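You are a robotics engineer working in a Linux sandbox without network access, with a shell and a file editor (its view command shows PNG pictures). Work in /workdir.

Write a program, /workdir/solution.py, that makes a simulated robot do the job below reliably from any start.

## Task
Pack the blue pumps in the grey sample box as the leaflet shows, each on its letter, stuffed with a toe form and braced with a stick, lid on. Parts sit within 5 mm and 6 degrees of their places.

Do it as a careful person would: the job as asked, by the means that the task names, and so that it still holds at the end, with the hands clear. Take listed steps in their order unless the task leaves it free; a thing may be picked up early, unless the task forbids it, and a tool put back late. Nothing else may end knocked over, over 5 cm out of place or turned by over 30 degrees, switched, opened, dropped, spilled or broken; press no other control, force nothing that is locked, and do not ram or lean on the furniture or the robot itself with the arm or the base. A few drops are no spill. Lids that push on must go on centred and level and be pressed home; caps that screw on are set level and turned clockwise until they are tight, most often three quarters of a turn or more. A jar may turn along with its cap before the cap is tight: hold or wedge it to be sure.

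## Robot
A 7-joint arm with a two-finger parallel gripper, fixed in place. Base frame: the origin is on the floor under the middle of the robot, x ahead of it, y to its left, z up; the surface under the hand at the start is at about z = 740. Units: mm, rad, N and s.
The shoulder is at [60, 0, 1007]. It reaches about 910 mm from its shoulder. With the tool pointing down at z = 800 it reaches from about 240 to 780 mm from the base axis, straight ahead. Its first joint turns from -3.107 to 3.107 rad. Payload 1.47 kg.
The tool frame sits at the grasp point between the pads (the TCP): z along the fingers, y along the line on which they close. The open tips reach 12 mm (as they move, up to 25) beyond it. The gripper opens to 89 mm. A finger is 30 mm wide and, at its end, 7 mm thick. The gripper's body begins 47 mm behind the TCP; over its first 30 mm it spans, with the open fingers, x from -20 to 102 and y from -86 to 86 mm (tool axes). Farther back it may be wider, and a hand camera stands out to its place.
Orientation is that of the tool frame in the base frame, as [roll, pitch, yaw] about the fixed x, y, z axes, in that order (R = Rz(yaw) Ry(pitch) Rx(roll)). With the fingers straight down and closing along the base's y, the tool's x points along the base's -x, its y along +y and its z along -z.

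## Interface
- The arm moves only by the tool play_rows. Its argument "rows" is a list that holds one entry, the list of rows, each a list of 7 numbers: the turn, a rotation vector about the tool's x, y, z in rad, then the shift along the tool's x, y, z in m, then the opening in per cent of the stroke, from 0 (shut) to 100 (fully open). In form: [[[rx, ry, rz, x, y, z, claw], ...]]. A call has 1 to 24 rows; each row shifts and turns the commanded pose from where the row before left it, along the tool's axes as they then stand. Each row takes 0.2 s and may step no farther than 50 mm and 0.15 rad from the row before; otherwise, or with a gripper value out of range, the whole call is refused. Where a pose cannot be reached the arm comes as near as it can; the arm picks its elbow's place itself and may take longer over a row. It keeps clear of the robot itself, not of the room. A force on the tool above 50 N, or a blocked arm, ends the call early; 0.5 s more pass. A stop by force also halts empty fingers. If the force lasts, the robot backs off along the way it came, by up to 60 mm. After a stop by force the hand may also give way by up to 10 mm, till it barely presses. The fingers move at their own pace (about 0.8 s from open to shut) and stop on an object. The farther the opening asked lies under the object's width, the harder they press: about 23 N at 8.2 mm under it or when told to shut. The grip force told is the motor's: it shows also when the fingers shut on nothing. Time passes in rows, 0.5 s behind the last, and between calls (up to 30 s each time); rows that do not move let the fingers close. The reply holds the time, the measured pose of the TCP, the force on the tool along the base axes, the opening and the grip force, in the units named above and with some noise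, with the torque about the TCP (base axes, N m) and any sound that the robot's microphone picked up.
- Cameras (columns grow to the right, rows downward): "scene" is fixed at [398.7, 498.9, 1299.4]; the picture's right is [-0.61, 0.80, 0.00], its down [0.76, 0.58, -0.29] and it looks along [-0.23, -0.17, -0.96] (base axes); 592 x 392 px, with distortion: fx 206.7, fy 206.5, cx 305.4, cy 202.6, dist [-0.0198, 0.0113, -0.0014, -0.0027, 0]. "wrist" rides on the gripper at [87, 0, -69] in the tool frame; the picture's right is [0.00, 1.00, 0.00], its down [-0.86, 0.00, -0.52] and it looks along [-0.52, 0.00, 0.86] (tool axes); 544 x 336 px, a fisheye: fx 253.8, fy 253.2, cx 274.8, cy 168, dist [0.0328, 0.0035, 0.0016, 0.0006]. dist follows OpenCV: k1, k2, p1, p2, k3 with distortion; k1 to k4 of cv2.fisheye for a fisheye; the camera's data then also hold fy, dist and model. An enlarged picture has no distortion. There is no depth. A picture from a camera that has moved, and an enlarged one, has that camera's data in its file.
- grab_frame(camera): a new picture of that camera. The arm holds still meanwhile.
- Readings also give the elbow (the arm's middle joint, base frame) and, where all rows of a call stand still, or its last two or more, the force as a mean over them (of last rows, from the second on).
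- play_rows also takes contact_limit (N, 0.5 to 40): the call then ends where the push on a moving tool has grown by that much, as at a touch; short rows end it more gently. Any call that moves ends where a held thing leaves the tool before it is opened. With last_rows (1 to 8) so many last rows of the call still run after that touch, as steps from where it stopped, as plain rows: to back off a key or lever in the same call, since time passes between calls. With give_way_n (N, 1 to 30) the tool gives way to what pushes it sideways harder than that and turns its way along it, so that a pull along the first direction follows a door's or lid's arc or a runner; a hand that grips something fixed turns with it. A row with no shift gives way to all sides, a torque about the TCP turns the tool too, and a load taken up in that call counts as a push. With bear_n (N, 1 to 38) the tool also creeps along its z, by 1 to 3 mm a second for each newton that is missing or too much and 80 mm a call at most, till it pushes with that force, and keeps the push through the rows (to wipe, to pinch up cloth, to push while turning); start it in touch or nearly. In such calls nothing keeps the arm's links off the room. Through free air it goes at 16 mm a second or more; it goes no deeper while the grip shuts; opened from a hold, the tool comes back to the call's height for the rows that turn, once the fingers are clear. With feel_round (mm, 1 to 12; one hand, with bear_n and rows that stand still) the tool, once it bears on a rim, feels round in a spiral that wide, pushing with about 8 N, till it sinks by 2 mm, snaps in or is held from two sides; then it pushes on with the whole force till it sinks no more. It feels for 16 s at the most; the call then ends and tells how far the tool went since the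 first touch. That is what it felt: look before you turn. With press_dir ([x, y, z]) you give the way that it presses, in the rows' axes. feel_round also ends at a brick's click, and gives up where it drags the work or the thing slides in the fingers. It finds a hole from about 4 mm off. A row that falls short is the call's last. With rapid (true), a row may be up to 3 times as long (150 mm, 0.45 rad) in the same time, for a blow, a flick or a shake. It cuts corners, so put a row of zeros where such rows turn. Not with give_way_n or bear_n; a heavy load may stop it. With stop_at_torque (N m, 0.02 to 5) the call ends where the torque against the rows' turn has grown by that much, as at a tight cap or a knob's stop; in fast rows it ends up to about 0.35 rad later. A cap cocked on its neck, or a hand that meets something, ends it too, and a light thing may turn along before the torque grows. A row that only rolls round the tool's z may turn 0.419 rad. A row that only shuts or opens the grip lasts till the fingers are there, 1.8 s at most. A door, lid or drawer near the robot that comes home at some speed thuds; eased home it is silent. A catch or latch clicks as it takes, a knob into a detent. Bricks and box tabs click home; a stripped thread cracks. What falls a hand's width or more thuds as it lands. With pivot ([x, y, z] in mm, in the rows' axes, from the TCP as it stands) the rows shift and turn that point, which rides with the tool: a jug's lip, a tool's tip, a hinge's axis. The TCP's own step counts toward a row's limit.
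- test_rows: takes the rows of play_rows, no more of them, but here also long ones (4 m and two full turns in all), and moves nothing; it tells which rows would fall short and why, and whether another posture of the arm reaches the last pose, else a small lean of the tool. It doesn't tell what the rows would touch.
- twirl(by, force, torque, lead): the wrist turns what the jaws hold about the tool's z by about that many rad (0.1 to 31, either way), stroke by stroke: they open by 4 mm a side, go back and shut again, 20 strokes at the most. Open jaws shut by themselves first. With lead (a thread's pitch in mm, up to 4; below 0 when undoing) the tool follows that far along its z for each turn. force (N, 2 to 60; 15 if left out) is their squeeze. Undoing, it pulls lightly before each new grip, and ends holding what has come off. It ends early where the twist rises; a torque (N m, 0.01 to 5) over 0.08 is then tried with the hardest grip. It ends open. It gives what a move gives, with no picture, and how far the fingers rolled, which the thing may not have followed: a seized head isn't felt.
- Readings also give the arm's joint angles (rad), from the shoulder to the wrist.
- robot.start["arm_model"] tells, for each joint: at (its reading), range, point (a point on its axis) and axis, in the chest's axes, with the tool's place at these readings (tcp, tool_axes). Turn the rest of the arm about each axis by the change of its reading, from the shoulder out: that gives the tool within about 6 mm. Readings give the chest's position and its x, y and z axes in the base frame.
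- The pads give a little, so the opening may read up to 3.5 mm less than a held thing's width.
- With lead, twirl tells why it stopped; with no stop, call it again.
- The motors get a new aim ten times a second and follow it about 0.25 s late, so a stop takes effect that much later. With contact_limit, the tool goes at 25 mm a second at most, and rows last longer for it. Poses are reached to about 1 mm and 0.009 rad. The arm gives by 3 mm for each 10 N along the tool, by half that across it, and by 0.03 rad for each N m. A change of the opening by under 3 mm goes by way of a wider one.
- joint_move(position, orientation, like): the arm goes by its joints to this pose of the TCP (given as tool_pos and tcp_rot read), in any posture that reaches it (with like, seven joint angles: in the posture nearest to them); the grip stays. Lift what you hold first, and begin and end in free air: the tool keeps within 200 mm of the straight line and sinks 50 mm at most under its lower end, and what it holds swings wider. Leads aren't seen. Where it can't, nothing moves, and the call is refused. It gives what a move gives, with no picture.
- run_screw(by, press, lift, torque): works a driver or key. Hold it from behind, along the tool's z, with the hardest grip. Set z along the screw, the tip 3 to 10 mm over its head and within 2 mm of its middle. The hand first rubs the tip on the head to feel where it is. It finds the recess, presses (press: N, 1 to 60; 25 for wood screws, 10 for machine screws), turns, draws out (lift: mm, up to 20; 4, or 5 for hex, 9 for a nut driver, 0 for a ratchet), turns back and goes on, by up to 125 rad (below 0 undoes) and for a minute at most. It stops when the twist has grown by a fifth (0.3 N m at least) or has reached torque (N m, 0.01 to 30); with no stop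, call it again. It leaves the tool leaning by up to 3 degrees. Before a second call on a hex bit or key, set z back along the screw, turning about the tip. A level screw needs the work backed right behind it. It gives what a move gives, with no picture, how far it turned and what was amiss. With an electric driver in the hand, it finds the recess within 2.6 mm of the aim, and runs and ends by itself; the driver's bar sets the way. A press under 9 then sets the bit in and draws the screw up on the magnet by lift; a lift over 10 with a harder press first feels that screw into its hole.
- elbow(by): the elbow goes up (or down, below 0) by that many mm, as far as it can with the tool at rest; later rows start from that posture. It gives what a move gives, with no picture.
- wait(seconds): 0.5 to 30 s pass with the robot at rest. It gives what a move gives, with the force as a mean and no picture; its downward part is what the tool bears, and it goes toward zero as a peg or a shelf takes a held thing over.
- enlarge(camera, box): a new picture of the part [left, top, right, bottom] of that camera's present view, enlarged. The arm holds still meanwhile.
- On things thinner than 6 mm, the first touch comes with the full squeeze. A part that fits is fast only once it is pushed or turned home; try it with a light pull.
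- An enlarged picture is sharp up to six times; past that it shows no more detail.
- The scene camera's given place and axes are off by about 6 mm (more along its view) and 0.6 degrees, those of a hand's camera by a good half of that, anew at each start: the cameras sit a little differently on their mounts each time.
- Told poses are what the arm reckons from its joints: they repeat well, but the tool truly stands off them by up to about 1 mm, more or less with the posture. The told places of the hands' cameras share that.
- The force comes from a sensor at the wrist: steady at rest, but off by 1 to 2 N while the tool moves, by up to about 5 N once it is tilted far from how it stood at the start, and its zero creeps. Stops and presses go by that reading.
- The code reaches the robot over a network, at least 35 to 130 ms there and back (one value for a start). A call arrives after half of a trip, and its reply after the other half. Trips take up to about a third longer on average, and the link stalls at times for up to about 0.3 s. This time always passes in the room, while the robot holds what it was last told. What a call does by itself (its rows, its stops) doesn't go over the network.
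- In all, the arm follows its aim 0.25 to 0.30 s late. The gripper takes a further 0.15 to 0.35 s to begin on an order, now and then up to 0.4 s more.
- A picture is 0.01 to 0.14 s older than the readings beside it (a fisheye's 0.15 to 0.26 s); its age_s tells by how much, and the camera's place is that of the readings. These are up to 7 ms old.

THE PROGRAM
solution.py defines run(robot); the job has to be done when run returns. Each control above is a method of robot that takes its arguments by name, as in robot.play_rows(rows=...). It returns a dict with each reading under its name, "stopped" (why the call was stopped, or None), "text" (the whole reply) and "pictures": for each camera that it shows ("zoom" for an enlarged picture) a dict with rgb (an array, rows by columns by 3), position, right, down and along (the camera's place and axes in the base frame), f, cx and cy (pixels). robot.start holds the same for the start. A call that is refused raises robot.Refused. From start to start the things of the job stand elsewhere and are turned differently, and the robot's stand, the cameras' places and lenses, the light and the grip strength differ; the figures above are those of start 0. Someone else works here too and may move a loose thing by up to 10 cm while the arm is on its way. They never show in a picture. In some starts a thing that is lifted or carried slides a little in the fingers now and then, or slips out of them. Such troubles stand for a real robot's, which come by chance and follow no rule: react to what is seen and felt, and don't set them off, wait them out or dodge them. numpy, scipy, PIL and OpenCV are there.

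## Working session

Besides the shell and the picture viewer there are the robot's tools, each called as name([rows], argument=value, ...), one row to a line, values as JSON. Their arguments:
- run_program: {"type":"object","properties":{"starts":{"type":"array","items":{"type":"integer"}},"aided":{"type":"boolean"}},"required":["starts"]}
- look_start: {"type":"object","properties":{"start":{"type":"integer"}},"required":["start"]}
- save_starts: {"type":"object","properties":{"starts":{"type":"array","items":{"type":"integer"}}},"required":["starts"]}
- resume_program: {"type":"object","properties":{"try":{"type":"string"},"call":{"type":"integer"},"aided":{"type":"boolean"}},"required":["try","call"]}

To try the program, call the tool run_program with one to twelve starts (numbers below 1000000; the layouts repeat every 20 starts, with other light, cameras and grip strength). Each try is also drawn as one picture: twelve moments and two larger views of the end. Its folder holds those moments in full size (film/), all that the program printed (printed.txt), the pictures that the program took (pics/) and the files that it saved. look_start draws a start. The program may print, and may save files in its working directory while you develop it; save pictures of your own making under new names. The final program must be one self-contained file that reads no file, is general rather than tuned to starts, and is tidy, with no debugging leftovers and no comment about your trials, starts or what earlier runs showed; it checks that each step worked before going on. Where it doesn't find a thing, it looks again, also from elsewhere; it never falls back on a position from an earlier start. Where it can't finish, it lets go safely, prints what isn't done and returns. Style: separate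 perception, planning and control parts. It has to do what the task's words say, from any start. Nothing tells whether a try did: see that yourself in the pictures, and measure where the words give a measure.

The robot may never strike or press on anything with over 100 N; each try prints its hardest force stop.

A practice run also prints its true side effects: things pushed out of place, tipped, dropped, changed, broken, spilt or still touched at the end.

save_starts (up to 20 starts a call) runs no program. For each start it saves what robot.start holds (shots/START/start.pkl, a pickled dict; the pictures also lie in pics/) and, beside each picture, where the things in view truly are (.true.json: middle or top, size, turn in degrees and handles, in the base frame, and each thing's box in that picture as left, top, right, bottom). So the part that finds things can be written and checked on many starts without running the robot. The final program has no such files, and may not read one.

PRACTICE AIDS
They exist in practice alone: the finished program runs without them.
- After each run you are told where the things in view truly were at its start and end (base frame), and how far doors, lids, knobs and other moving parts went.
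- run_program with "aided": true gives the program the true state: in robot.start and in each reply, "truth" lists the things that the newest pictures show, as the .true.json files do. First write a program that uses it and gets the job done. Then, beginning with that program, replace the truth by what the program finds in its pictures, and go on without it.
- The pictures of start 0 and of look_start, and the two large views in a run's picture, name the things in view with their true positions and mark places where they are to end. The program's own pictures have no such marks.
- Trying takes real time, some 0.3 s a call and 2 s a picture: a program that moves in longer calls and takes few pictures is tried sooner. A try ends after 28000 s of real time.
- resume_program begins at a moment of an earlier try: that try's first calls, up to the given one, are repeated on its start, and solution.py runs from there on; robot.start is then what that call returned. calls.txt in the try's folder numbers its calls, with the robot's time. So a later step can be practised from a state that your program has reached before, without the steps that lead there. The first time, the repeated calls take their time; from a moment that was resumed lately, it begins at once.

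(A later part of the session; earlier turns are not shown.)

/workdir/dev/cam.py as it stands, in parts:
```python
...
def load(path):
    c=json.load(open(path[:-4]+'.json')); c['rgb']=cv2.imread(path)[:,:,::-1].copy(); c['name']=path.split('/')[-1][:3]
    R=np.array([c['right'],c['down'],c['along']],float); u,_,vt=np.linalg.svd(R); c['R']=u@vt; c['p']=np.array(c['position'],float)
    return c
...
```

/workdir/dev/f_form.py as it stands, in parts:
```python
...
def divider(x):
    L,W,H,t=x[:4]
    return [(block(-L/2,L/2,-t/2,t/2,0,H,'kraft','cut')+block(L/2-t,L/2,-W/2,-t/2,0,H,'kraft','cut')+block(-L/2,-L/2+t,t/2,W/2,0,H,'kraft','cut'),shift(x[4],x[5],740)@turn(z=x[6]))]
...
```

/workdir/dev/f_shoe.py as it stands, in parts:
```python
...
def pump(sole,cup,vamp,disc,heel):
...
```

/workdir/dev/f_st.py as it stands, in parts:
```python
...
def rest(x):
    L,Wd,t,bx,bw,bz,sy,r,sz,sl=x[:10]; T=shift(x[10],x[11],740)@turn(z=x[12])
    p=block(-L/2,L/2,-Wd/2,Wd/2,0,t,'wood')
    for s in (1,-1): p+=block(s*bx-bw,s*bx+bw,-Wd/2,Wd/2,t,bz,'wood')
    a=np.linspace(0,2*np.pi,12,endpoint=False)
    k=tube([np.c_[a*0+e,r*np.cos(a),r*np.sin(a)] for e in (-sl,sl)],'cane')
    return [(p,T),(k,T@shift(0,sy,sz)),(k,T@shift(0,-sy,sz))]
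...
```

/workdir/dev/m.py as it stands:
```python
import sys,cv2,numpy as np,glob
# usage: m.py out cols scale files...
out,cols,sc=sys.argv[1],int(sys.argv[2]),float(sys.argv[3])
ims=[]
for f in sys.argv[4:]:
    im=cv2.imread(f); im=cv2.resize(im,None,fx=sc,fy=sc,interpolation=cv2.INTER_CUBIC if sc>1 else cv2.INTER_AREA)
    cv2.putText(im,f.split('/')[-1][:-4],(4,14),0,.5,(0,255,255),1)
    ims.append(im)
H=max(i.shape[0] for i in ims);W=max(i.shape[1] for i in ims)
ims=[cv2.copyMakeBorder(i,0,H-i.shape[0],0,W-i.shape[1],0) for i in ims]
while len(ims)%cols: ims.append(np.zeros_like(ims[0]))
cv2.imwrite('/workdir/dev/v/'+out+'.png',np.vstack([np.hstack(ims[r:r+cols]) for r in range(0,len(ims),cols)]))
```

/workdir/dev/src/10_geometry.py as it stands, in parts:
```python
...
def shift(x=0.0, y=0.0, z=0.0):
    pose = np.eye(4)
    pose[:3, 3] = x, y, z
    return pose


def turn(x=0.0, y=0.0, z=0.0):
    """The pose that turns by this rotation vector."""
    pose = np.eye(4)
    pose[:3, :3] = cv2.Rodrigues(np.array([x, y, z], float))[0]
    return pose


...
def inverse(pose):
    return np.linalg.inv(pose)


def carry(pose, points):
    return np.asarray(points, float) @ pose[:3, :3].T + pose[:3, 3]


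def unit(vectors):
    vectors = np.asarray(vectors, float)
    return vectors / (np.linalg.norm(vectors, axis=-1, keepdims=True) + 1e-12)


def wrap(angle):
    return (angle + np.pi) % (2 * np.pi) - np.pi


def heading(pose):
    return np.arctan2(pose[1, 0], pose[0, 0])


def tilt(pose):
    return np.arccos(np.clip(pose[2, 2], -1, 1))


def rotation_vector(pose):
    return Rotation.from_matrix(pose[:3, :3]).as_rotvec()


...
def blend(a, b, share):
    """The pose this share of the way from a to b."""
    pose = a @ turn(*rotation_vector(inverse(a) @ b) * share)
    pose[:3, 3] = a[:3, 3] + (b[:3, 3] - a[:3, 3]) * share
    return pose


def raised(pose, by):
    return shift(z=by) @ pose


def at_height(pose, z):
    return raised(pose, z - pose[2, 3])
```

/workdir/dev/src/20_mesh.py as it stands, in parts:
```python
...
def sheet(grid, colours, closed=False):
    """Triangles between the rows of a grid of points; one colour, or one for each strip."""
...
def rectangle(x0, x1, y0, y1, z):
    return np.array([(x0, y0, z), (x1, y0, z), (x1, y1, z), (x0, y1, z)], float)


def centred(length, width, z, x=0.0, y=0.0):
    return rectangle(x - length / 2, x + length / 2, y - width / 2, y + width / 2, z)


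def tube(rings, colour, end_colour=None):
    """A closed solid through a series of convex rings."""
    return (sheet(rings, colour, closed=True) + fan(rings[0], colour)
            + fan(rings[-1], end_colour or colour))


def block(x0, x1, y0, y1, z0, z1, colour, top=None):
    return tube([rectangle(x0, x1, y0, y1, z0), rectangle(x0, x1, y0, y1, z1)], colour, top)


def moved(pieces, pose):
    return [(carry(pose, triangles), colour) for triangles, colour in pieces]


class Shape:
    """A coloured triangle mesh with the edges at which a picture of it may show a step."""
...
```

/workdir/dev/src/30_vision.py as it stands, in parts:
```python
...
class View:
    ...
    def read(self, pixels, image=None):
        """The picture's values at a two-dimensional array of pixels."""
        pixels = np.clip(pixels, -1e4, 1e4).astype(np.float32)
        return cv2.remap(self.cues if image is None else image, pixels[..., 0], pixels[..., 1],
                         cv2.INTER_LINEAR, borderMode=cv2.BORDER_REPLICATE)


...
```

View /workdir/runs/007_start16/film.png

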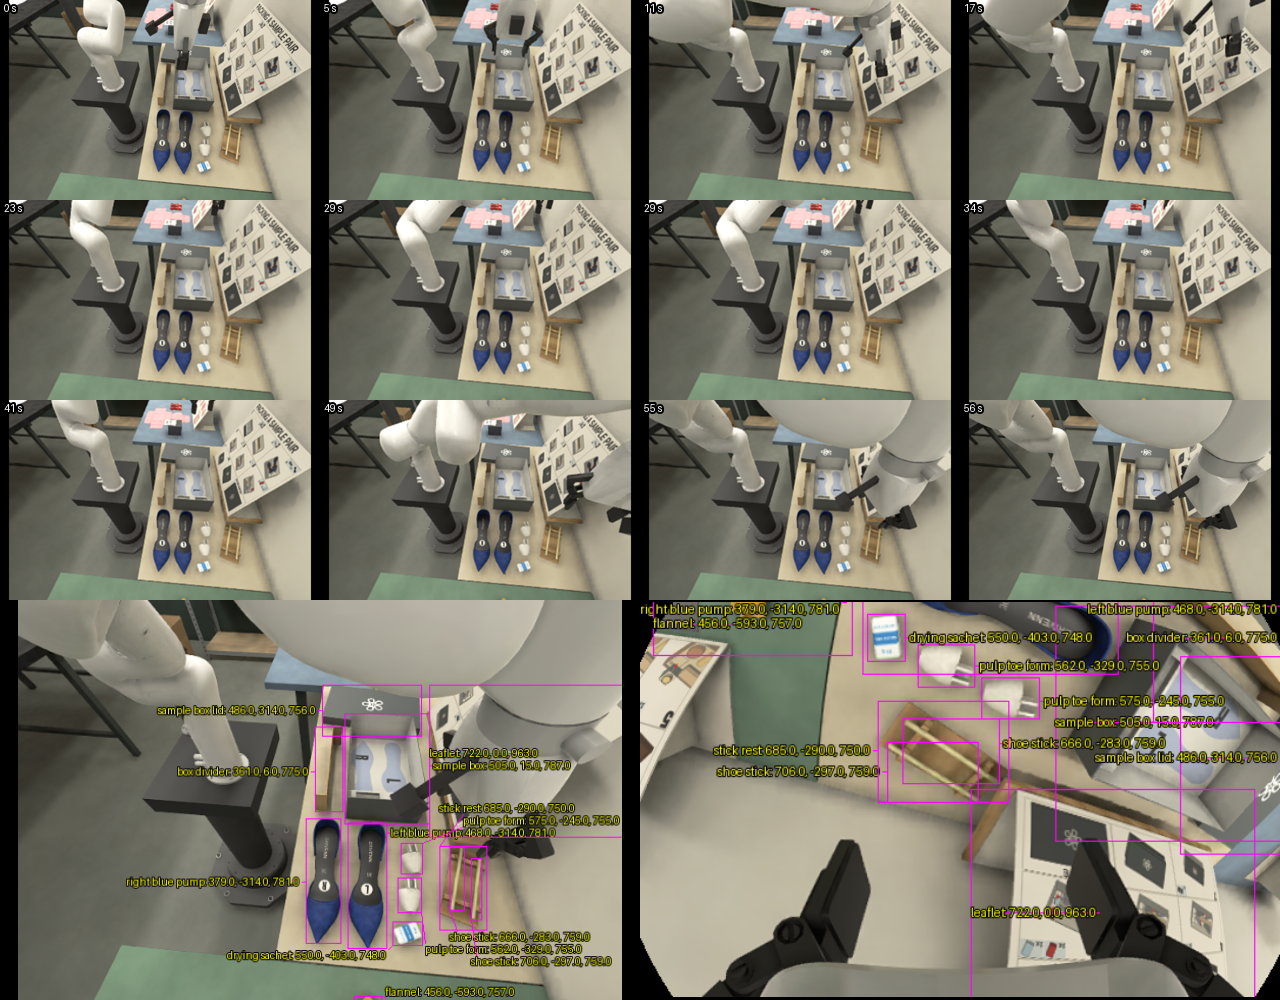

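```bash
cd /workdir; cat > dev/src/25_parts.py <<'EOF'
TABLE = 740.0
SHOULDER = np.array([60.0, 0.0, 1007.0])
MIRROR = np.diag([1.0, -1.0, 1.0, 1.0])
HALF_TURN = turn(z=np.pi)

# The box's frame: origin under its middle, x toward the pockets, y toward the left pump.
BOX_LENGTH, BOX_WIDTH, BOX_HEIGHT, CARD = 316.0, 184.0, 94.0, 2.0
BAY_MIDDLE, BAY_END, SHOE_LANE = -23.0, 110.0, 45.5
POCKET_X, POCKET_Y, POCKET_TOP, POCKET_FLOOR = 133.0, 42.0, 61.0, 51.0
LID_LENGTH, LID_WIDTH, LID_HEIGHT = 325.0, 193.0, 32.0


def box_pieces():
    length, width = BOX_LENGTH - 2 * CARD, BOX_WIDTH - 2 * CARD
    pieces = sheet([centred(BOX_LENGTH, BOX_WIDTH, 0), centred(BOX_LENGTH, BOX_WIDTH, BOX_HEIGHT),
                    centred(length, width, BOX_HEIGHT), centred(length, width, CARD)],
                   ["charcoal", "rim", "lining"], closed=True)
    pieces += fan(centred(length, width, CARD), "floor")
    pieces += sheet([[(BAY_END, y, z) for y in (-width / 2, 0, width / 2)]
                     for z in (CARD, POCKET_TOP)], "lining")
    stations = np.array([0, 4, 12, 24, 36, 55, 75, 95, 115, 130, 145, 160, 175, 190, 210, 241.0])
    left = [2.5, 13.2, 21.1, 24.7, 26.1, 23, 20.6, 18.9, 17.1, 23.4, 27.5, 30.4, 29.4, 26.1, 16.9, 1]
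    right = [3, 13.3, 21.5, 25.1, 26.4, 23.5, 20.8, 21.2, 23.5, 31.7, 37.4, 40.7, 39.5, 35.2, 23.2, 1.6]
    sole = sheet([np.c_[stations - 120.5, edge, np.full(len(stations), CARD + 0.1)]
                  for edge in (left, np.negative(right))], "print")
    pieces += moved(sole, shift(BAY_MIDDLE, SHOE_LANE))
    pieces += moved(sole, shift(BAY_MIDDLE, -SHOE_LANE) @ HALF_TURN @ MIRROR)
    for side in (1, -1):
        mouth, floor = (centred(36, 58, z, POCKET_X, side * POCKET_Y) for z in (POCKET_TOP, POCKET_FLOOR))
        top = rectangle(BAY_END, length / 2, *sorted((0, side * width / 2)), POCKET_TOP)
        pieces += sheet([top, mouth, floor], ["floor", "lining"], closed=True) + fan(floor, "floor")
    return pieces


def box_solids():
    x, y = BOX_LENGTH / 2, BOX_WIDTH / 2
    return [(-x, x, y - CARD, y, 0, BOX_HEIGHT), (-x, x, -y, CARD - y, 0, BOX_HEIGHT),
            (x - CARD, x, -y, y, 0, BOX_HEIGHT), (-x, CARD - x, -y, y, 0, BOX_HEIGHT),
            (BAY_END, x, -y, y, 0, POCKET_TOP), (-x, x, -y, y, 0, CARD)]


DIVIDER_SOLIDS = [(-129.5, 129.5, -1.3, 1.3, 0, 70), (126.9, 129.5, -27.7, -1.3, 0, 70),
                  (-129.5, -126.9, 1.3, 27.7, 0, 70)]

# The left pump, toe toward +x.  Sole: x, left edge, right edge, height.
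SOLE = np.array([
    (-116, 7.5, 7.3, 42), (-111, 18.2, 17.9, 41.7), (-100, 23.3, 24, 42.1), (-85, 27, 25.1, 41.8),
    (-70, 24.7, 24.9, 40.6), (-55, 22.4, 21.7, 37.8), (-42, 20.8, 21.3, 33.5), (-26, 19.4, 21.6, 27.2),
    (-10, 17.6, 22.6, 20.3), (4, 19.4, 29, 15.7), (20, 27.5, 36.1, 10.8), (36, 30.8, 41.1, 7.1),
    (55, 28.2, 40.5, 5.5), (74, 25.1, 33.8, 5.1)])
# Heel cup from the back to the front: its foot, its bulge and its rim.
CUP = np.array([
    [(-121.2, 0, 39.1), (-124.8, 0, 59.9), (-117.6, 0, 82)],
    [(-116, 16, 39.6), (-118.8, 17.5, 61), (-113.8, 16, 81.6)],
    [(-102.8, 25.4, 39.8), (-104.8, 27.2, 57), (-104.1, 25, 78.9)],
    [(-84.9, 28.6, 42), (-85.4, 30.2, 55.1), (-85.9, 29.7, 70)],
    [(-64.3, 25.7, 36.4), (-64.7, 27.4, 47.2), (-65.1, 26.8, 56.6)],
    [(-45.5, 23.4, 32.2), (-46.4, 23.6, 37.2), (-46.3, 23.5, 36.7)]])
# Arches of the vamp: x at the sole and on top, left and right edge, lowest and highest z, fullness.
VAMP = [(7.1, 49.9, 23.3, 32.6, 13, 37.8, 0.84), (32.1, 56.8, 30.5, 39.8, 2.6, 36.3, 0.69),
        (46.7, 65.5, 31.3, 41.4, 1.1, 32.9, 0.85), (69.9, 75.9, 27, 35.7, 0.8, 29, 0.86),
        (87.3, 90.5, 18.8, 25.4, 0.6, 23.2, 0.89), (106.9, 110.3, 8.4, 11.4, 0.8, 15.5, 0.85),
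        (121.5, 121.9, 0.9, 1.4, 3.5, 10.6, 0.79)]
PUMP_SOLIDS = [(-124, -75, -29, 29, 0, 81), (-75, -45, -27, 27, 25, 58), (-45, 10, -24, 21, 8, 30),
               (10, 80, -40, 30, 0, 36), (80, 122, -18, 14, 0, 23)]


def arch(count, fullness):
    """Sideways and upward shares of the points of a rounded arch, and their angles."""
    angle = np.linspace(0, np.pi, count)
    return (np.sign(np.cos(angle)) * np.abs(np.cos(angle)) ** fullness,
            np.sin(angle).clip(0) ** fullness, angle)


def ring(count):
    angle = np.linspace(0, 2 * np.pi, count, endpoint=False)
    return np.cos(angle), np.sin(angle)


def pump_pieces():
    x, left, right, height = SOLE.T
    left, right = np.c_[x, left, height], np.c_[x, -right, height]
    pieces = sheet([left - 4.5 * UP, left, right, right - 4.5 * UP, left - 4.5 * UP], "black")
    foot, bulge, rim = np.concatenate([CUP[:0:-1] * (1, -1, 1), CUP]).transpose(1, 0, 2)
    wall = 2.5 * unit(np.c_[np.maximum(rim[:, 0], -92) - rim[:, 0], -rim[:, 1], np.zeros(len(rim))])
    pieces += sheet([foot, bulge, rim - 2 * UP, rim, rim + wall, bulge + wall, foot + wall + 4 * UP],
                    ["black"] * 2 + ["blue"] * 4)
    arches = []
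    for x_low, x_high, left, right, low, high, fullness in VAMP:
        across, up, angle = arch(13, fullness)
        flare = 0 if arches else 7.7 * np.sin(2 * angle)
        arches.append(np.c_[x_low + (x_high - x_low) * up,
                            (left - right + (left + right) * across) / 2 + flare, low + (high - low) * up])
    lining = [a + 2 * unit(((0, a[:, 1].mean(), a[:, 2].min()) - a) * (0, 1, 0.8)) for a in arches[:4]]
    pieces += sheet([*lining[::-1], *arches], ["black"] * 3 + ["blue"] * 7) + fan(lining[3], "black")
    cos, sin = ring(16)
    pieces += fan(np.c_[10.9 + 12.1 * cos, -4.1 + 12.1 * sin, 14.2 - 3.6 * cos], "white")
    cos, sin = ring(8)
    return pieces + tube([np.c_[x + r * cos, r * sin, np.full(8, z)] for x, r, z in
                          ((-93, 11.4, 0), (-93, 13.4, 18), (-95.7, 19.1, 37))], "blue")


def form_pieces():
    """The toe form, nose toward +x, with the fork at its back."""
    across, up, _ = arch(11, 0.9)
    sections = zip(np.linspace(-11.2, 31.5, 5), (24.3, 24.2, 21.5, 17, 10.1), (25, 23.7, 19.7, 14.9, 9.2))
    pieces = tube([np.c_[np.full(11, x), w * across, h * up] for x, w, h in sections], "pulp")
    pieces += block(-30, -11.2, -5, 5, 12.5, 16, "lining")
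    for side in (1, -1):
        pieces += block(-30, -10, *sorted((side * 5, side * 9)), 12.5, 30.5, "lining", "white")
    return pieces


def stick_pieces():
    cos, sin = ring(12)
    return tube([np.c_[np.full(12, x), 3.5 * cos, 3.5 * sin] for x in (-75, 75)], "cane")


def sachet_pieces():
    def outline(inset, z):
        x, y = 25 - inset, 15 - inset
        half = np.array([(x, y - 3, z), (x - 3, y, z), (3 - x, y, z), (-x, y - 3, z)])
        return np.concatenate([half, half * (-1, -1, 1)])

    pieces = tube([outline(2, 0), outline(0, 3), outline(0, 13), outline(2, 16)], "white")
    return pieces + fan(rectangle(-7, 7, -13, 13, 16.1), "band")


REST_SOLIDS = [(-85.5, 85.5, -38, 38, 0, 3.6), (45, 55, -38, 38, 3.6, 15), (-55, -45, -38, 38, 3.6, 15)]

# The work place's frame: origin on the table's front edge, in its middle, x toward the wall.
TABLE_DEPTH, TABLE_SIDE = 498.5, 466.0
SHELF = (349.2, TABLE_DEPTH, -225, 225, 69, 80)
LEAFLET = shift(351.5, 0, 80) @ turn(y=np.arctan2(145, 287))


def station_pieces():
    def slab(y0, y1, colour):
        return fan(rectangle(0, TABLE_DEPTH, y0, y1, 0), colour)

    return (slab(-TABLE_SIDE, TABLE_SIDE, "table") + slab(TABLE_SIDE, 900, "steel")
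            + slab(-900, -TABLE_SIDE, "green") + block(*SHELF, "wood")
            + fan(rectangle(-400, 0, -900, 900, -1), "ground")
            + moved(fan([(0, -210, 0), (0, 210, 0), (0, 210, 321), (0, -210, 321)], "paper"), LEAFLET))


def blocks(solids, colour, top=None):
    return [piece for solid in solids for piece in block(*solid, colour, top)]


class Part:
    """A thing of the job: what it looks like, the room that it takes, and where it is."""

    def __init__(self, name, pieces, solids=None, twofold=False):
        self.name, self.shape, self.twofold = name, Shape(pieces), twofold
        if solids is None:
            solids = [np.c_[self.shape.low, self.shape.high].ravel()]
        self.solids = [(np.eye(4), np.array(solid, float)) for solid in solids]
        self.skin = np.concatenate([lattice(solid, 22) for solid in solids])
        self.pose = None

    def equals(self, pose):
        """The poses in which the part looks as it does in this one."""
        return [pose, pose @ HALF_TURN] if self.twofold else [pose]


def lattice(solid, spacing):
    """Points spread through a block, its corners among them."""
    ticks = [np.linspace(low, high, 2 + int((high - low) // spacing))
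             for low, high in np.reshape(solid, (3, 2))]
    return np.stack(np.meshgrid(*ticks), axis=-1).reshape(-1, 3)


class Kit:
    """All the things of the job."""

    def __init__(self):
        self.station = Part("table", station_pieces(), [
            (0, TABLE_DEPTH, -900, 900, -40, 0), (TABLE_DEPTH, 600, -900, 900, 0, 900), SHELF])
        self.station.solids.append((LEAFLET, np.array([0, 200, -210, 210, 0, 321.0])))
        self.box = Part("box", box_pieces(), box_solids())
        self.divider = Part("divider", blocks(DIVIDER_SOLIDS, "kraft", "cut"), DIVIDER_SOLIDS, True)
        mirrored = [(x0, x1, -y1, -y0, z0, z1) for x0, x1, y0, y1, z0, z1 in PUMP_SOLIDS]
        self.pumps = [Part("left pump", pump_pieces(), PUMP_SOLIDS),
                      Part("right pump", moved(pump_pieces(), MIRROR), mirrored)]
        self.forms = [Part("toe form", form_pieces(), [(-11, 31, -24, 24, 0, 24), (-30, -10, -9, 9, 12, 30)])
                      for _ in range(2)]
        self.rest = Part("stick rest", blocks(REST_SOLIDS, "wood"), REST_SOLIDS, True)
        self.sticks = [Part("stick", stick_pieces(), twofold=True) for _ in range(2)]
        self.carton = Part("carton", block(-26, 26, -15, 15, 0, 24, "red"), twofold=True)
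        self.sachet = Part("sachet", sachet_pieces(), twofold=True)
        self.lid = Part("lid", block(-LID_LENGTH / 2, LID_LENGTH / 2, -LID_WIDTH / 2, LID_WIDTH / 2,
                                     0, LID_HEIGHT, "charcoal"), twofold=True)
        self.parts = [self.station, self.box, self.lid, self.divider, *self.pumps, self.rest,
                      *self.sticks, *self.forms, self.carton, self.sachet]

    def known(self, *but):
        return [part for part in self.parts if part.pose is not None and part not in but]


FULL_OPENING = 88.9


def finger_reach(opening):
    """How far the finger tips reach past the tool's origin."""
    return np.sqrt(55.0 ** 2 - (opening / 2 - 9) ** 2) - 30.0


def hand_solids(opening):
    """Blocks that hold the fingers, the gripper and its camera, in the tool's frame."""
    tip, inner = finger_reach(opening), opening / 2
    knuckle = min(inner + 52, 86)
    finger = [(-15.5, 15.5, inner, inner + 7, tip - 39, tip), (-7.5, 7.5, inner + 7, inner + 14, tip - 41, tip - 11),
              (-12, 12, inner, inner + 22, tip - 50, tip - 42), (-16, 16, inner, inner + 33, tip - 60, tip - 52),
              (-19, 19, 0, knuckle, -77, tip - 64)]
    mirrored = [(x0, x1, -y1, -y0, z0, z1) for x0, x1, y0, y1, z0, z1 in finger]
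    return finger + mirrored + [(-20, 40, -45, 45, -77, -47), (-40, 40, -60, 60, -150, -77),
                                (-48, 48, -48, 48, -300, -150), (40, 104, -22, 22, -110, -52)]


EOF
cat > dev/src/50_planning.py <<'EOF'
# ======================================================================================
# Planning
# ======================================================================================

DOWN = turn(x=np.pi)
ARM_LENGTH, WRIST_BACK, WRIST_SIDE = 648.0, 247.0, 76.0
SPIN_LIMIT = rad(168)


def downward(x=0.0, y=0.0, z=0.0, spin=0.0):
    """The tool pointing down, with its camera standing out toward the direction `spin`."""
    return shift(x, y, z) @ turn(z=spin) @ DOWN


def to_polar(tool):
    """A tool pose as bearing, radius, height, spin and lean, the last two relative to the bearing."""
    offset = tool[:3, 3] - SHOULDER
    bearing = np.arctan2(offset[1], offset[0])
    local = turn(z=-bearing) @ tool
    lean = unit(np.cross(-UP, local[:3, 2])) * (np.pi - tilt(local))
    return np.array([bearing, np.hypot(*offset[:2]), tool[2, 3], heading(turn(*-lean) @ local), *lean[:2]])


def from_polar(polar):
    bearing, radius, height, spin, *lean = polar
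    return (shift(*SHOULDER[:2]) @ turn(z=bearing) @ shift(radius, 0, height)
            @ turn(*lean) @ turn(z=spin) @ DOWN)


def spare_reach(tool):
    """By how much the arm is longer than it has to be for this pose."""
    back = carry(inverse(tool), SHOULDER) + WRIST_BACK * UP
    return ARM_LENGTH - np.hypot(np.hypot(*back[:2]) - WRIST_SIDE, back[2])


def strain(tool):
    """Zero for a pose that the arm takes with ease, and more the nearer it is to its limits."""
    _, radius, _, spin, *_ = to_polar(tool)
    return (max(0, 14 - spare_reach(tool)) + max(0, 190 - radius)
            + max(0, np.degrees(abs(spin) - SPIN_LIMIT)))


def hand_skin(opening):
    return np.concatenate([lattice(solid, 30) for solid in hand_solids(opening)])


class Room:
    """The blocks that the hand and its load have to keep clear of."""

    def __init__(self, parts):
        solids = [(part.pose @ frame, solid) for part in parts for frame, solid in part.solids]
        solids.append((shift(*SHOULDER[:2]), np.array([-130, 130, -130, 130, 0, TABLE + 5])))
        solids.append((shift(*SHOULDER[:2]), np.array([-75, 75, -75, 75, 0, 1100])))
        bounds = np.array([solid for _, solid in solids]).reshape(-1, 3, 2)
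        self.frames = np.array([inverse(pose @ shift(*middle))
                                for (pose, _), middle in zip(solids, bounds.mean(axis=2))])
        self.halves = (bounds[..., 1] - bounds[..., 0]) / 2

    def clearance(self, points, poses):
        """The least distance of the points, carried through these poses, from any block."""
        least = np.inf
        for pose in poses:
            frames = self.frames @ pose
            local = points @ frames[:, :3, :3].transpose(0, 2, 1) + frames[:, None, :3, 3]
            beyond = np.abs(local) - self.halves[:, None]
            least = min(least, (np.linalg.norm(beyond.clip(0), axis=2) + beyond.max(axis=2).clip(None, 0)).min())
        return least


def straight(start, goal, step=15.0):
    """Poses along the straight way, the goal included."""
    distance, angle = gap(start, goal)
    count = max(1, int(np.ceil(max(distance / step, angle / 0.1))))
    return [blend(start, goal, (k + 1) / count) for k in range(count)]


def sweep(start, goal):
    """Poses along a way round the robot on which the wrist stays within its range."""
    a, b = to_polar(start), to_polar(goal)
    span = np.abs(b - a)
    count = max(1, int(np.ceil(max(gap(start, goal)[0] / 40, (span[0] + np.linalg.norm(span[3:])) / 0.14))))
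    return [from_polar(a + (b - a) * (k + 1) / count) for k in range(count)]


def route(room, skin, start, goal, margin=18.0):
    """The first of ever higher and closer ways from start to goal that stays clear."""
    wanted = min(margin, room.clearance(skin, [start]) - 0.5, room.clearance(skin, [goal]) - 0.5)
    ways = []
    for height, radius in itertools.product((0, 860, 900, 940, 990, 1050), (900, 520, 400)):
        stops = []
        for pose in (start, goal):
            polar = to_polar(pose)
            polar[1:3] = min(polar[1], radius), max(polar[2], height)
            stops.append(from_polar(polar))
        middle = sweep(*stops)
        way = straight(start, stops[0], 40) + middle + straight(stops[1], goal, 40)
        lack = max(wanted - room.clearance(skin, way), 4 - min(map(spare_reach, way[:-1] or way)))
        if lack <= 0:
            return way
        ways.append((lack, len(ways), way))
    return min(ways)[2]


EOF
cat > dev/src/60_control.py <<'EOF'
# ======================================================================================
# Control
# ======================================================================================


class Trouble(Exception):
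    """A step did not go as planned."""


class Arm:
    """Moves the tool through poses and keeps the latest readings."""

    def __init__(self, robot):
        self.robot = robot
        self.claw = 100.0
        self._note(robot.start)

    def _note(self, reply):
        self.pose = shift(*reply["tool_pos"])
        self.pose[:3, :3] = Rotation.from_euler("xyz", reply["tcp_rot"]).as_matrix()
        self.force = np.array(reply["ft_force"], float)
        self.opening = float(np.clip(reply["gripper_width"], 0, FULL_OPENING))
        self.joints = np.array(reply["joint angles"], float)
        self.stopped = reply["stopped"]
        self.reply = reply

    def _rows(self, poses, step):
        rows, here = [], self.pose
        for pose in poses:
            distance, angle = gap(here, pose)
            count = int(np.ceil(max(distance / step, angle / min(0.145, step / 100)) - 0.02))
            for there in [blend(here, pose, (k + 1) / count) for k in range(count)]:
                between = inverse(here) @ there
                rows.append([*rotation_vector(between), *between[:3, 3] / 1000, self.claw])
                here = there
        return rows

    def _play(self, rows, **options):
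        self._note(self.robot.play_rows(rows=[np.array(rows, float).tolist()], **options))

    def follow(self, poses, step=48.0, opening=None, **options):
        """Goes through the poses in rows of at most `step` mm; tells whether nothing stopped it."""
        if opening is not None:
            self.claw = float(np.clip(100 * opening / FULL_OPENING, 0, 100))
        rows = self._rows(poses, step) + [[0] * 6 + [self.claw]]
        for part in np.array_split(rows, -(-len(rows) // 24)):
            self._play(part, **options)
            if self.stopped:
                return False
        return True

    def set_opening(self, opening):
        self.follow([], opening=opening)

    def weigh(self):
        """The mean force on the tool at rest."""
        self._play([[0] * 6 + [self.claw]] * 3)
        return self.force

    def reset_posture(self, pose):
        """Goes to a pose with the elbow up over the line from the shoulder to the wrist."""
        bearing, _, _, spin, *_ = to_polar(pose)
        angles = Rotation.from_matrix(pose[:3, :3]).as_euler("xyz")
        self._note(self.robot.joint_move(position=pose[:3, 3].tolist(), orientation=angles.tolist(),
                                         like=[float(bearing), -0.2, 0, 2.0, 0, 1.3, float(-spin)]))


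EOF
cat > dev/aid.py <<'EOF'
# ---- aided helpers (dev only)
np.set_printoptions(suppress=True,linewidth=200,precision=1)
def truth_pose(t):
    n=t['name']; c=np.array(t['centre'],float); y=rad(t['yaw']); h=t['size'][2]
    if n in('sample box','sample box lid','box divider','stick rest'): return shift(c[0],c[1],c[2]-h/2)@turn(z=y)
    T=shift(c[0],c[1],c[2]-h/2)@turn(z=y+np.pi/2)
    if n=='left blue pump': return T@shift(0,5,0)
    if n=='right blue pump': return T@shift(0,-5,0)
    if n=='shoe stick': return shift(*c)@turn(z=y+np.pi/2)
    if n=='leaflet': return at_height(T,740)@shift(298.5-722.3,0,0)
    return T
def take_truth(kit,things,only_new=False):
    m={'sample box':[kit.box],'sample box lid':[kit.lid],'box divider':[kit.divider],'left blue pump':kit.pumps[:1],'right blue pump':kit.pumps[1:],'pulp toe form':kit.forms,'shoe stick':kit.sticks,'stick rest':[kit.rest],'heel tip carton':[kit.carton],'drying sachet':[kit.sachet],'leaflet':[kit.station]}
    for t in things:
        if t['name'] not in m: continue
        T=truth_pose(t); ps=m[t['name']]
        d=[gap(p.pose,T)[0] if p.pose is not None else 25 for p in ps]; p=ps[int(np.argmin(d))]
        if only_new and p.pose is not None: continue
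        p.pose=T; p.truth=t
def show(T): return f"{T[:3,3]} h{np.degrees(heading(T)):.1f} t{np.degrees(tilt(T)):.1f}"
EOF
cat > dev/b.sh <<'EOF'
#!/bin/bash
cd /workdir; cat dev/src/*.py "$@" > solution.py; python3 -c "import solution" && wc -l solution.py
EOF
chmod +x dev/b.sh
cat > dev/x1.py <<'EOF'
class X:
    def __init__(s,robot):
        s.r=robot; s.a=Arm(robot); s.k=Kit(); s.load=None; take_truth(s.k,robot.start.get('truth',[]))
    def say(s,m):
        a=s.a; print(f"[{a.reply['time']:.0f}] {m}: {show(a.pose)} F{a.force} T{np.array(a.reply['torque'])*1000} w{a.opening:.1f} g{a.reply['grip_force']} q{np.degrees(a.joints).round().astype(int)} {a.stopped or ''}")
    def look(s,cam='wrist',box=None):
        r=s.r.grab_frame(camera=cam) if box is None else s.r.enlarge(camera=cam,box=box)
        take_truth(s.k,r['truth']); return r
    def travel(s,goal,opening=None):
        sk=hand_skin(max(opening or 0,s.a.opening)); but=()
        if s.load: sk=np.vstack([sk,carry(inverse(s.load[1]),s.load[0].skin)]); but=(s.load[0],)
        s.a.follow(route(Room(s.k.known(*but)),sk,s.a.pose,goal),opening=opening); s.say('travel')
    def survey(s):
        b=heading(s.k.station.pose) if s.k.station.pose is not None else heading(s.k.box.pose)+np.pi/2
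        s.a.reset_posture(from_polar([b,380,1080,0,0,0])); s.say('home')
        for d in (-.6,0,.6):
            s.a.follow(sweep(s.a.pose,from_polar([b+d,420,1080,0,0,-.45]))); s.look()
        print([p.name for p in s.k.parts if p.pose is None])
    def pick(s,part,G,opening,lift=70):
        T=part.pose@G
        s.travel(T@shift(z=-60),opening); s.look()
        T=part.pose@G
        s.a.follow([T@shift(z=-60),T@shift(z=-25)]); s.a.follow([T],step=5,contact_limit=6); s.say('down')
        s.a.set_opening(0); s.say('shut'); s.load=(part,inverse(part.pose)@s.a.pose)
        s.a.follow([raised(s.a.pose,10)],step=4); s.a.follow([raised(s.a.pose,lift)],step=20); s.a.weigh(); s.say('lift'); s.look(); s.held()
    def held(s):
        p,G=s.load; print('   held: expect',show(s.a.pose@inverse(G)),'truth',show(p.pose),p.truth['tilt'],p.truth['foot_top_z'])
    def place(s,goal,opening,over=105):
        p,G=s.load; T=goal@G
        s.travel(raised(T,over)); s.look(); s.held()
        s.a.follow([raised(T,12)],step=5,contact_limit=5); s.say('near'); s.look(); s.held()
        s.a.follow([raised(T,-1)],step=2,contact_limit=3); s.say('set')
        s.a.set_opening(opening); s.say('open'); s.load=None
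        s.a.follow([s.a.pose@shift(z=-30)],step=5); s.a.follow([raised(s.a.pose,70)]); s.look(); s.report(p,goal)
    def report(s,p,goal): print('   PLACED',p.name,'err',show(inverse(goal)@p.pose),p.truth['tilt'],'box',show(s.k.box.pose))
def best(Ts): return min(Ts,key=lambda T:abs(to_polar(T)[3]))
def run(robot):
    x=X(robot); k=x.k; x.survey()
    x.pick(k.divider,downward(0,0,72,0),30)
    x.place(min(k.divider.equals(k.box.pose@shift(BAY_MIDDLE,0,CARD)),key=lambda g:gap(g,k.divider.pose)[1]),16)
    for p,goal in zip(k.pumps,(shift(BAY_MIDDLE,SHOE_LANE,CARD),shift(BAY_MIDDLE,-SHOE_LANE,CARD)@HALF_TURN)):
        x.pick(p,downward(-68,-26.3,45+24.4,rad(6)),24)
        x.place(k.box.pose@goal,9)
EOF
dev/b.sh dev/aid.py dev/x1.py
```

```text
817 solution.py
```

run_program(starts=[16], aided=true)

```text
start 16: the program ran to its end; ended at 98 s after 62 calls; force stops 0; side effects: none; picture: runs/008_start16/film.png
truly, at the start (base frame, mm): sample box middle [505.0, 15.0, 787.0], turned -90.0 degrees; sample box lid middle [486.0, 314.0, 756.0], turned -6.0 degrees; box divider middle [361.0, 6.0, 775.0], turned -89.0 degrees; left blue pump middle [468.0, -314.0, 781.0], turned -180.0 degrees; pulp toe form middle [575.0, -245.0, 755.0], turned -170.0 degrees; shoe stick middle [666.0, -283.0, 759.0], turned 161.0 degrees; right blue pump middle [379.0, -314.0, 781.0], turned -180.0 degrees; pulp toe form middle [562.0, -329.0, 755.0], turned -180.0 degrees; shoe stick middle [706.0, -297.0, 759.0], turned 161.0 degrees; drying sachet middle [550.0, -403.0, 748.0], turned -69.0 degrees; heel tip carton middle [744.0, 319.0, 752.0], turned 160.0 degrees; leaflet middle [722.0, 0.0, 963.0], turned -90.0 degrees; stick rest middle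 [685.0, -290.0, 750.0], turned -109.0 degrees
truly, at the end (base frame, mm): sample box middle [506.0, 15.0, 787.0], turned -90.0 degrees; sample box lid middle [486.0, 314.0, 756.0], turned -6.0 degrees; box divider middle [506.0, 38.0, 777.0], turned -90.0 degrees; left blue pump middle [544.0, 38.0, 783.0], turned -180.0 degrees; pulp toe form middle [575.0, -245.0, 755.0], turned -170.0 degrees; shoe stick middle [666.0, -283.0, 759.0], turned 161.0 degrees; right blue pump middle [456.0, 37.0, 783.0], turned 1.0 degrees; pulp toe form middle [562.0, -329.0, 755.0], turned -180.0 degrees; shoe stick middle [706.0, -297.0, 759.0], turned 161.0 degrees; drying sachet middle [550.0, -403.0, 748.0], turned -69.0 degrees; leaflet middle [722.0, 0.0, 963.0], turned -90.0 degrees; stick rest middle [685.0, -290.0, 750.0], turned -109.0 degrees
] travel: [524.2 106.9 915.1] h-83.6 t179.7 F[ 0.   0.  -1.7] T[70. 50.  0.] w5.7 g26.8 q[ -9   5  23 121  -2  55  98] 
   held: expect [550.2  39.2 845.2] h-89.6 t0.1 truth [550.   40.1 844.5] h-89.0 t0.0 2 [843.0, 927.0]
[59] near: [524.9 105.  824.2] h-84.2 t179.7 F[-0.1  0.  -1.7] T[60. 30.  0.] w5.7 g27.2 q[-14  15  27 126 -10  41 104] 
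   held: expect [550.1  37.1 754.3] h-90.2 t0.1 truth [550.   38.1 753.5] h-89.0 t0.0 2 [752.0, 836.0]
[61] set: [525.5 105.2 814. ] h-84.2 t179.7 F[-0.1 -0.3 -1.2] T[ 60.  30. -10.] w5.7 g27.2 q[-13  16  26 126 -11  40 105] stopped in row 8: the force on the tool changed by as much as was asked; the commanded pose now lies on the row's line, as far along as the tool got
[63] open: [525.6 105.3 814. ] h-84.2 t179.6 F[-0.2 -0.3 -0.2] T[40.  0. 10.] w8.0 g0.2 q[-13  16  26 126 -12  39 105] 
   PLACED left pump err [ 0.  -1.5  0.5] h0.0 t0.0 0 box [506.  15. 740.] h-90.0 t0.0
[70] travel: [ 348.1 -246.6  870.8] h-83.8 t179.8 F[-0.6 -0.3 -0.3] T[ 40. -70.  10.] w23.9 g0.1 q[-38  -9  -2 144  -1  45  44] 
[73] down: [ 348.  -245.7  809.6] h-84.0 t179.8 F[-0.2 -0.6 -0.1] T[ 90. -30.   0.] w23.9 g0.1 q[-38   0  -3 147   0  33  43] 
[74] shut: [ 348.3 -245.9  810.1] h-83.9 t179.6 F[0.5 0.9 0.6] T[  40. -180.   70.] w6.1 g27.4 q[-38  -1  -3 147   0  33  43] 
[79] lift: [ 347.4 -245.8  889.5] h-84.0 t180.0 F[-0.2 -0.1 -2. ] T[ 80.  30. -10.] w5.7 g26.9 q[-38 -11  -3 143  -1  49  44] 
   held: expect [ 372.5 -313.9  819.6] h-90.1 t0.4 truth [ 372.  -313.1  819.5] h-89.0 t0.0 2 [817.0, 902.0]
[86] travel: [487.3 -30.3 916.1] h95.8 t179.5 F[-0.1 -0.1 -2.2] T[-50. -60.  10.] w5.7 g27.0 q[  -8   -4    4  130    1   54 -100] 
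   held: expect [461.9  38.1 846.7] h89.7 t0.2 truth [462.   37.1 845.5] h91.0 t0.0 2 [844.0, 929.0]
[91] near: [487.  -31.1 823.3] h96.3 t179.7 F[-0.3 -0.1 -1.9] T[-40. -70.  10.] w5.7 g26.9 q[  -8    6    4  136   -1   38 -100] 
   held: expect [461.1  36.9 753.7] h90.2 t0.1 truth [461.   36.2 752.5] h92.0 t0.0 2 [751.0, 836.0]
[93] set: [486.2 -30.  813.6] h96.4 t179.5 F[-0.3 -0.3 -1.9] T[-30. -90.  10.] w5.7 g26.9 q[  -8    7    4  137   -1   37 -100] stopped in row 8: the force on the tool changed by as much as was asked; the commanded pose now lies on the row's line, as far along as the tool got
[94] open: [486.7 -30.  813.9] h96.4 t179.6 F[ 0.5  0.  -0.3] T[ 10. -30.  10.] w8.0 g0.5 q[  -8    7    4  137    0   37 -100] 
   PLACED right pump err [-0.9 -0.5  0.5] h1.0 t0.0 0 box [506.  15. 740.] h-90.0 t0.0
```

```bash
cd /workdir; head -26 runs/008_start16/printed.txt | cut -c1-190; ls runs/008_start16/pics/*.png | xargs -n1 basename | tr '\n' ' '; python3 dev/m.py a 3 0.9 $(ls runs/008_start16/pics/*wrist.png | sed -n '2,4p;6,8p;10,14p;19p')
```

```text
[3] home: [ 439.8   -0.2 1079.6] h0.1 t179.6 F[-0.1  0.1 -0.4] T[-20. -10.   0.] w88.9 g0.1 q[  0 -19   0 118   0  82   0] 
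[]
[14] travel: [360.8   6.4 870.7] h-88.9 t179.9 F[ 0.2  0.  -0.2] T[-10.  30.   0.] w29.6 g0.0 q[-17 -27  19 158  12  48  81] 
[18] down: [360.6   6.  811.6] h-88.8 t179.9 F[ 0.  -0.2  0. ] T[30.  0.  0.] w29.6 g0.1 q[-18 -16  21 162  11  34  82] 
[19] shut: [360.8   6.  811.7] h-89.1 t179.9 F[-0.1  0.1 -0.1] T[-20. -10.   0.] w2.3 g24.4 q[-18 -16  21 162  11  34  82] 
[24] lift: [361.    5.8 891.8] h-89.1 t179.9 F[ 0.1 -0.2 -0.3] T[30. 20.  0.] w2.3 g24.3 q[-17 -29  18 156  11  53  81] 
   held: expect [361.2   5.8 820.1] h-89.0 t0.0 truth [361.   6. 820.] h-89.0 t0.0 0 [820.0, 890.0]
[26] travel: [504.9  38.6 918.8] h-90.1 t179.8 F[-0.2 -0.1 -0.2] T[ 20. -40.   0.] w2.3 g24.2 q[-20  -1  24 127   1  55  94] 
   held: expect [505.1  38.7 847.1] h-90.0 t0.1 truth [505.  38. 847.] h-90.0 t0.0 0 [847.0, 917.0]
[31] near: [504.9  38.1 825.6] h-90.1 t179.8 F[-0.1  0.1 -0.4] T[-30.   0.   0.] w2.3 g24.5 q[-18   9  23 133  -5  39  99] 
   held: expect [505.1  38.2 753.9] h-90.0 t0.1 truth [504.  38. 754.] h-90.0 t0.0 0 [754.0, 824.0]
[33] set: [505.3  38.2 814.1] h-90.1 t179.8 F[-0.2 -0.3  0.4] T[ 80. -40.   0.] w2.3 g24.6 q[-18  11  23 133  -6  37 100] stopped in row 8: the force on the tool changed by as much as was as
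[35] open: [505.3  38.2 814.1] h-90.1 t179.8 F[-0.1 -0.2  0.1] T[ 30. -20.   0.] w16.0 g0.1 q[-18  11  23 133  -6  37 100] 
   PLACED divider err [0. 0. 0.] h0.0 t0.0 0 box [505.  15. 740.] h-90.0 t0.0
[41] travel: [ 446.5 -246.2  869.6] h-84.0 t179.8 F[ 0.  -0.2  0.1] T[30.  0.  0.] w23.9 g0.0 q[-36   5   3 128   0  47  52] 
[44] down: [ 447.  -246.4  810. ] h-84.1 t180.0 F[-0.3 -0.3 -0.1] T[ 40. -40.   0.] w23.9 g0.1 q[-35  12   3 130  -1  37  52] 
[46] shut: [ 447.5 -246.3  810.5] h-84.0 t179.7 F[0.8 0.2 0.2] T[  20. -160.   20.] w6.1 g26.5 q[-35  12   3 131  -1  37  52] 
[50] lift: [ 446.6 -246.1  889.9] h-84.1 t179.9 F[ 0.2 -0.5 -1.8] T[130.  60. -10.] w5.7 g27.4 q[-35   3   2 126   0  50  52] 
   held: expect [ 471.6 -313.7  819.7] h-90.1 t0.3 truth [ 471.  -312.9  818.5] h-89.0 t0.0 3 [817.0, 902.0]
[54] travel: [524.2 106.9 915.1] h-83.6 t179.7 F[ 0.   0.  -1.7] T[70. 50.  0.] w5.7 g26.8 q[ -9   5  23 121  -2  55  98] 
   held: expect [550.2  39.2 845.2] h-89.6 t0.1 truth [550.   40.1 844.5] h-89.0 t0.0 2 [843.0, 927.0]
[59] near: [524.9 105.  824.2] h-84.2 t179.7 F[-0.1  0.  -1.7] T[60. 30.  0.] w5.7 g27.2 q[-14  15  27 126 -10  41 104] 
   held: expect [550.1  37.1 754.3] h-90.2 t0.1 truth [550.   38.1 753.5] h-89.0 t0.0 2 [752.0, 836.0]
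[61] set: [525.5 105.2 814. ] h-84.2 t179.7 F[-0.1 -0.3 -1.2] T[ 60.  30. -10.] w5.7 g27.2 q[-13  16  26 126 -11  40 105] stopped in row 8: the force on the tool changed by as much as was as
[63] open: [525.6 105.3 814. ] h-84.2 t179.6 F[-0.2 -0.3 -0.2] T[40.  0. 10.] w8.0 g0.2 q[-13  16  26 126 -12  39 105] 
   PLACED left pump err [ 0.  -1.5  0.5] h0.0 t0.0 0 box [506.  15. 740.] h-90.0 t0.0
000_scene.png 000_wrist.png 004_wrist.png 006_wrist.png 008_wrist.png 011_wrist.png 019_wrist.png 022_wrist.png 024_wrist.png 030_wrist.png 033_wrist.png 041_wrist.png 044_wrist.png 046_wrist.png 052_wrist.png 055_wrist.png 063_wrist.png 067_wrist.png 070_wrist.png 076_wrist.png 
```

View /workdir/dev/v/a.png

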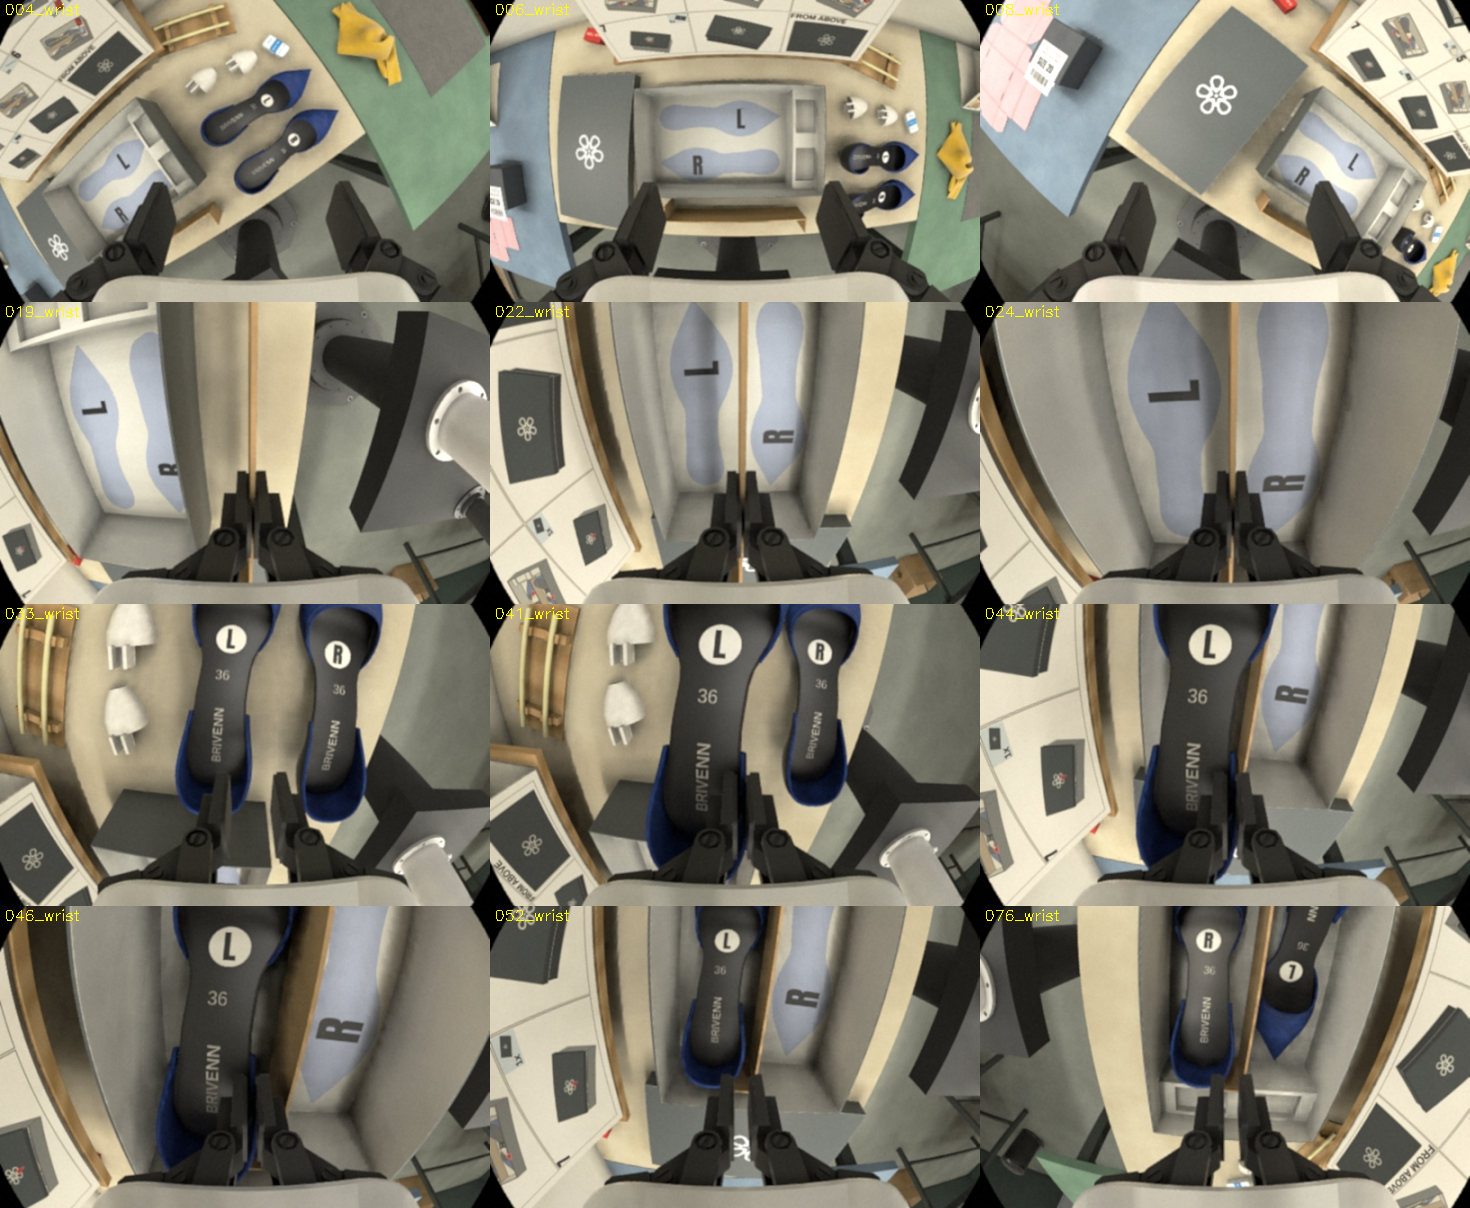

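```bash
cd /workdir; python3 - <<'EOF'
s=open('dev/x1.py').read(); s=s[:s.index('def run(')]
open('dev/xb.py','w').write(s)
EOF
cat > dev/x2.py <<'EOF'
def run(robot):
    x=X(robot); k=x.k; a=x.a; a.set_opening(88); x.survey()
    for p,f,side,roll in zip(k.pumps,k.forms,(1,-1),(5,8)):
        x.pick(f,downward(-28,0,23+24.9,np.pi),32,lift=40)
        G=x.load[1]; R=turn(x=rad(roll))
        way=lambda:[p.pose@shift(u,-4.3*side,z)@shift(z=12)@R@shift(z=-12)@G for u,z in ((12,90),(12,22),(28,15.5),(43,11),(53,8.8))]
        x.travel(way()[0]); x.look(); x.held()
        W=way(); a.follow(W[1:2],step=5,contact_limit=3); x.say('in'); x.look(); x.held()
        a.follow(W[2:],step=3,contact_limit=3); x.say('slid'); x.look(); x.held()
        a.set_opening(23); x.say('open'); x.load=None
        a.follow([a.pose@shift(z=-20)],step=5); a.follow([raised(a.pose,60)]); x.look(); x.report(f,p.pose@shift(53,-4.3*side,5.5))
    for p,f,st in zip(k.pumps,k.forms,k.sticks):
        st.pose=min(st.equals(st.pose),key=lambda T:T[1,0])
        G=downward(24,0,24.7-5,0)
        lean=turn(x=rad(-12))
        st.pose=st.pose@lean; T=st.pose@G; print('spare',spare_reach(T))
        x.travel(T@shift(z=-60),20); x.look(); a.follow([T@shift(z=-20)]); a.follow([T],step=4,contact_limit=4); x.say('down')
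        a.set_opening(0); x.say('shut'); x.load=(st,G); a.follow([raised(a.pose,15)],step=4); a.follow([raised(a.pose,60)]); x.look(); x.held()
        goal=f.pose@shift(-13.5,0,20.5)@turn(y=rad(9))@shift(-75,0,0)@turn(x=rad(10))
        T=goal@G; x.travel(raised(T,80)); x.look(); x.held()
        a.follow([raised(T,16)],step=5,contact_limit=3); x.say('near'); x.look(); x.held()
        a.follow([raised(T,0)],step=2,contact_limit=2); x.say('set'); x.look()
        a.set_opening(14); x.load=None; a.follow([a.pose@shift(z=-20)],step=5); a.follow([raised(a.pose,60)]); x.look(); x.report(st,goal); print(st.truth, show(inverse(p.pose)@st.pose),show(inverse(p.pose)@f.pose))
    s=k.sachet
    G=min((downward(0,0,7.5+23.6,v) for v in (np.pi/2,-np.pi/2)),key=lambda G:abs(to_polar(s.pose@G)[3]))
    x.pick(s,G,66,40)
    goal=min(s.equals(k.box.pose@shift(POCKET_X,-POCKET_Y,POCKET_FLOOR+3.5)@turn(z=np.pi/2)),key=lambda g:abs(wrap(heading(g@G)-heading(k.box.pose))))
    x.place(goal,56,over=60)
EOF
dev/b.sh dev/aid.py dev/xb.py dev/x2.py
```

```text
838 solution.py
```

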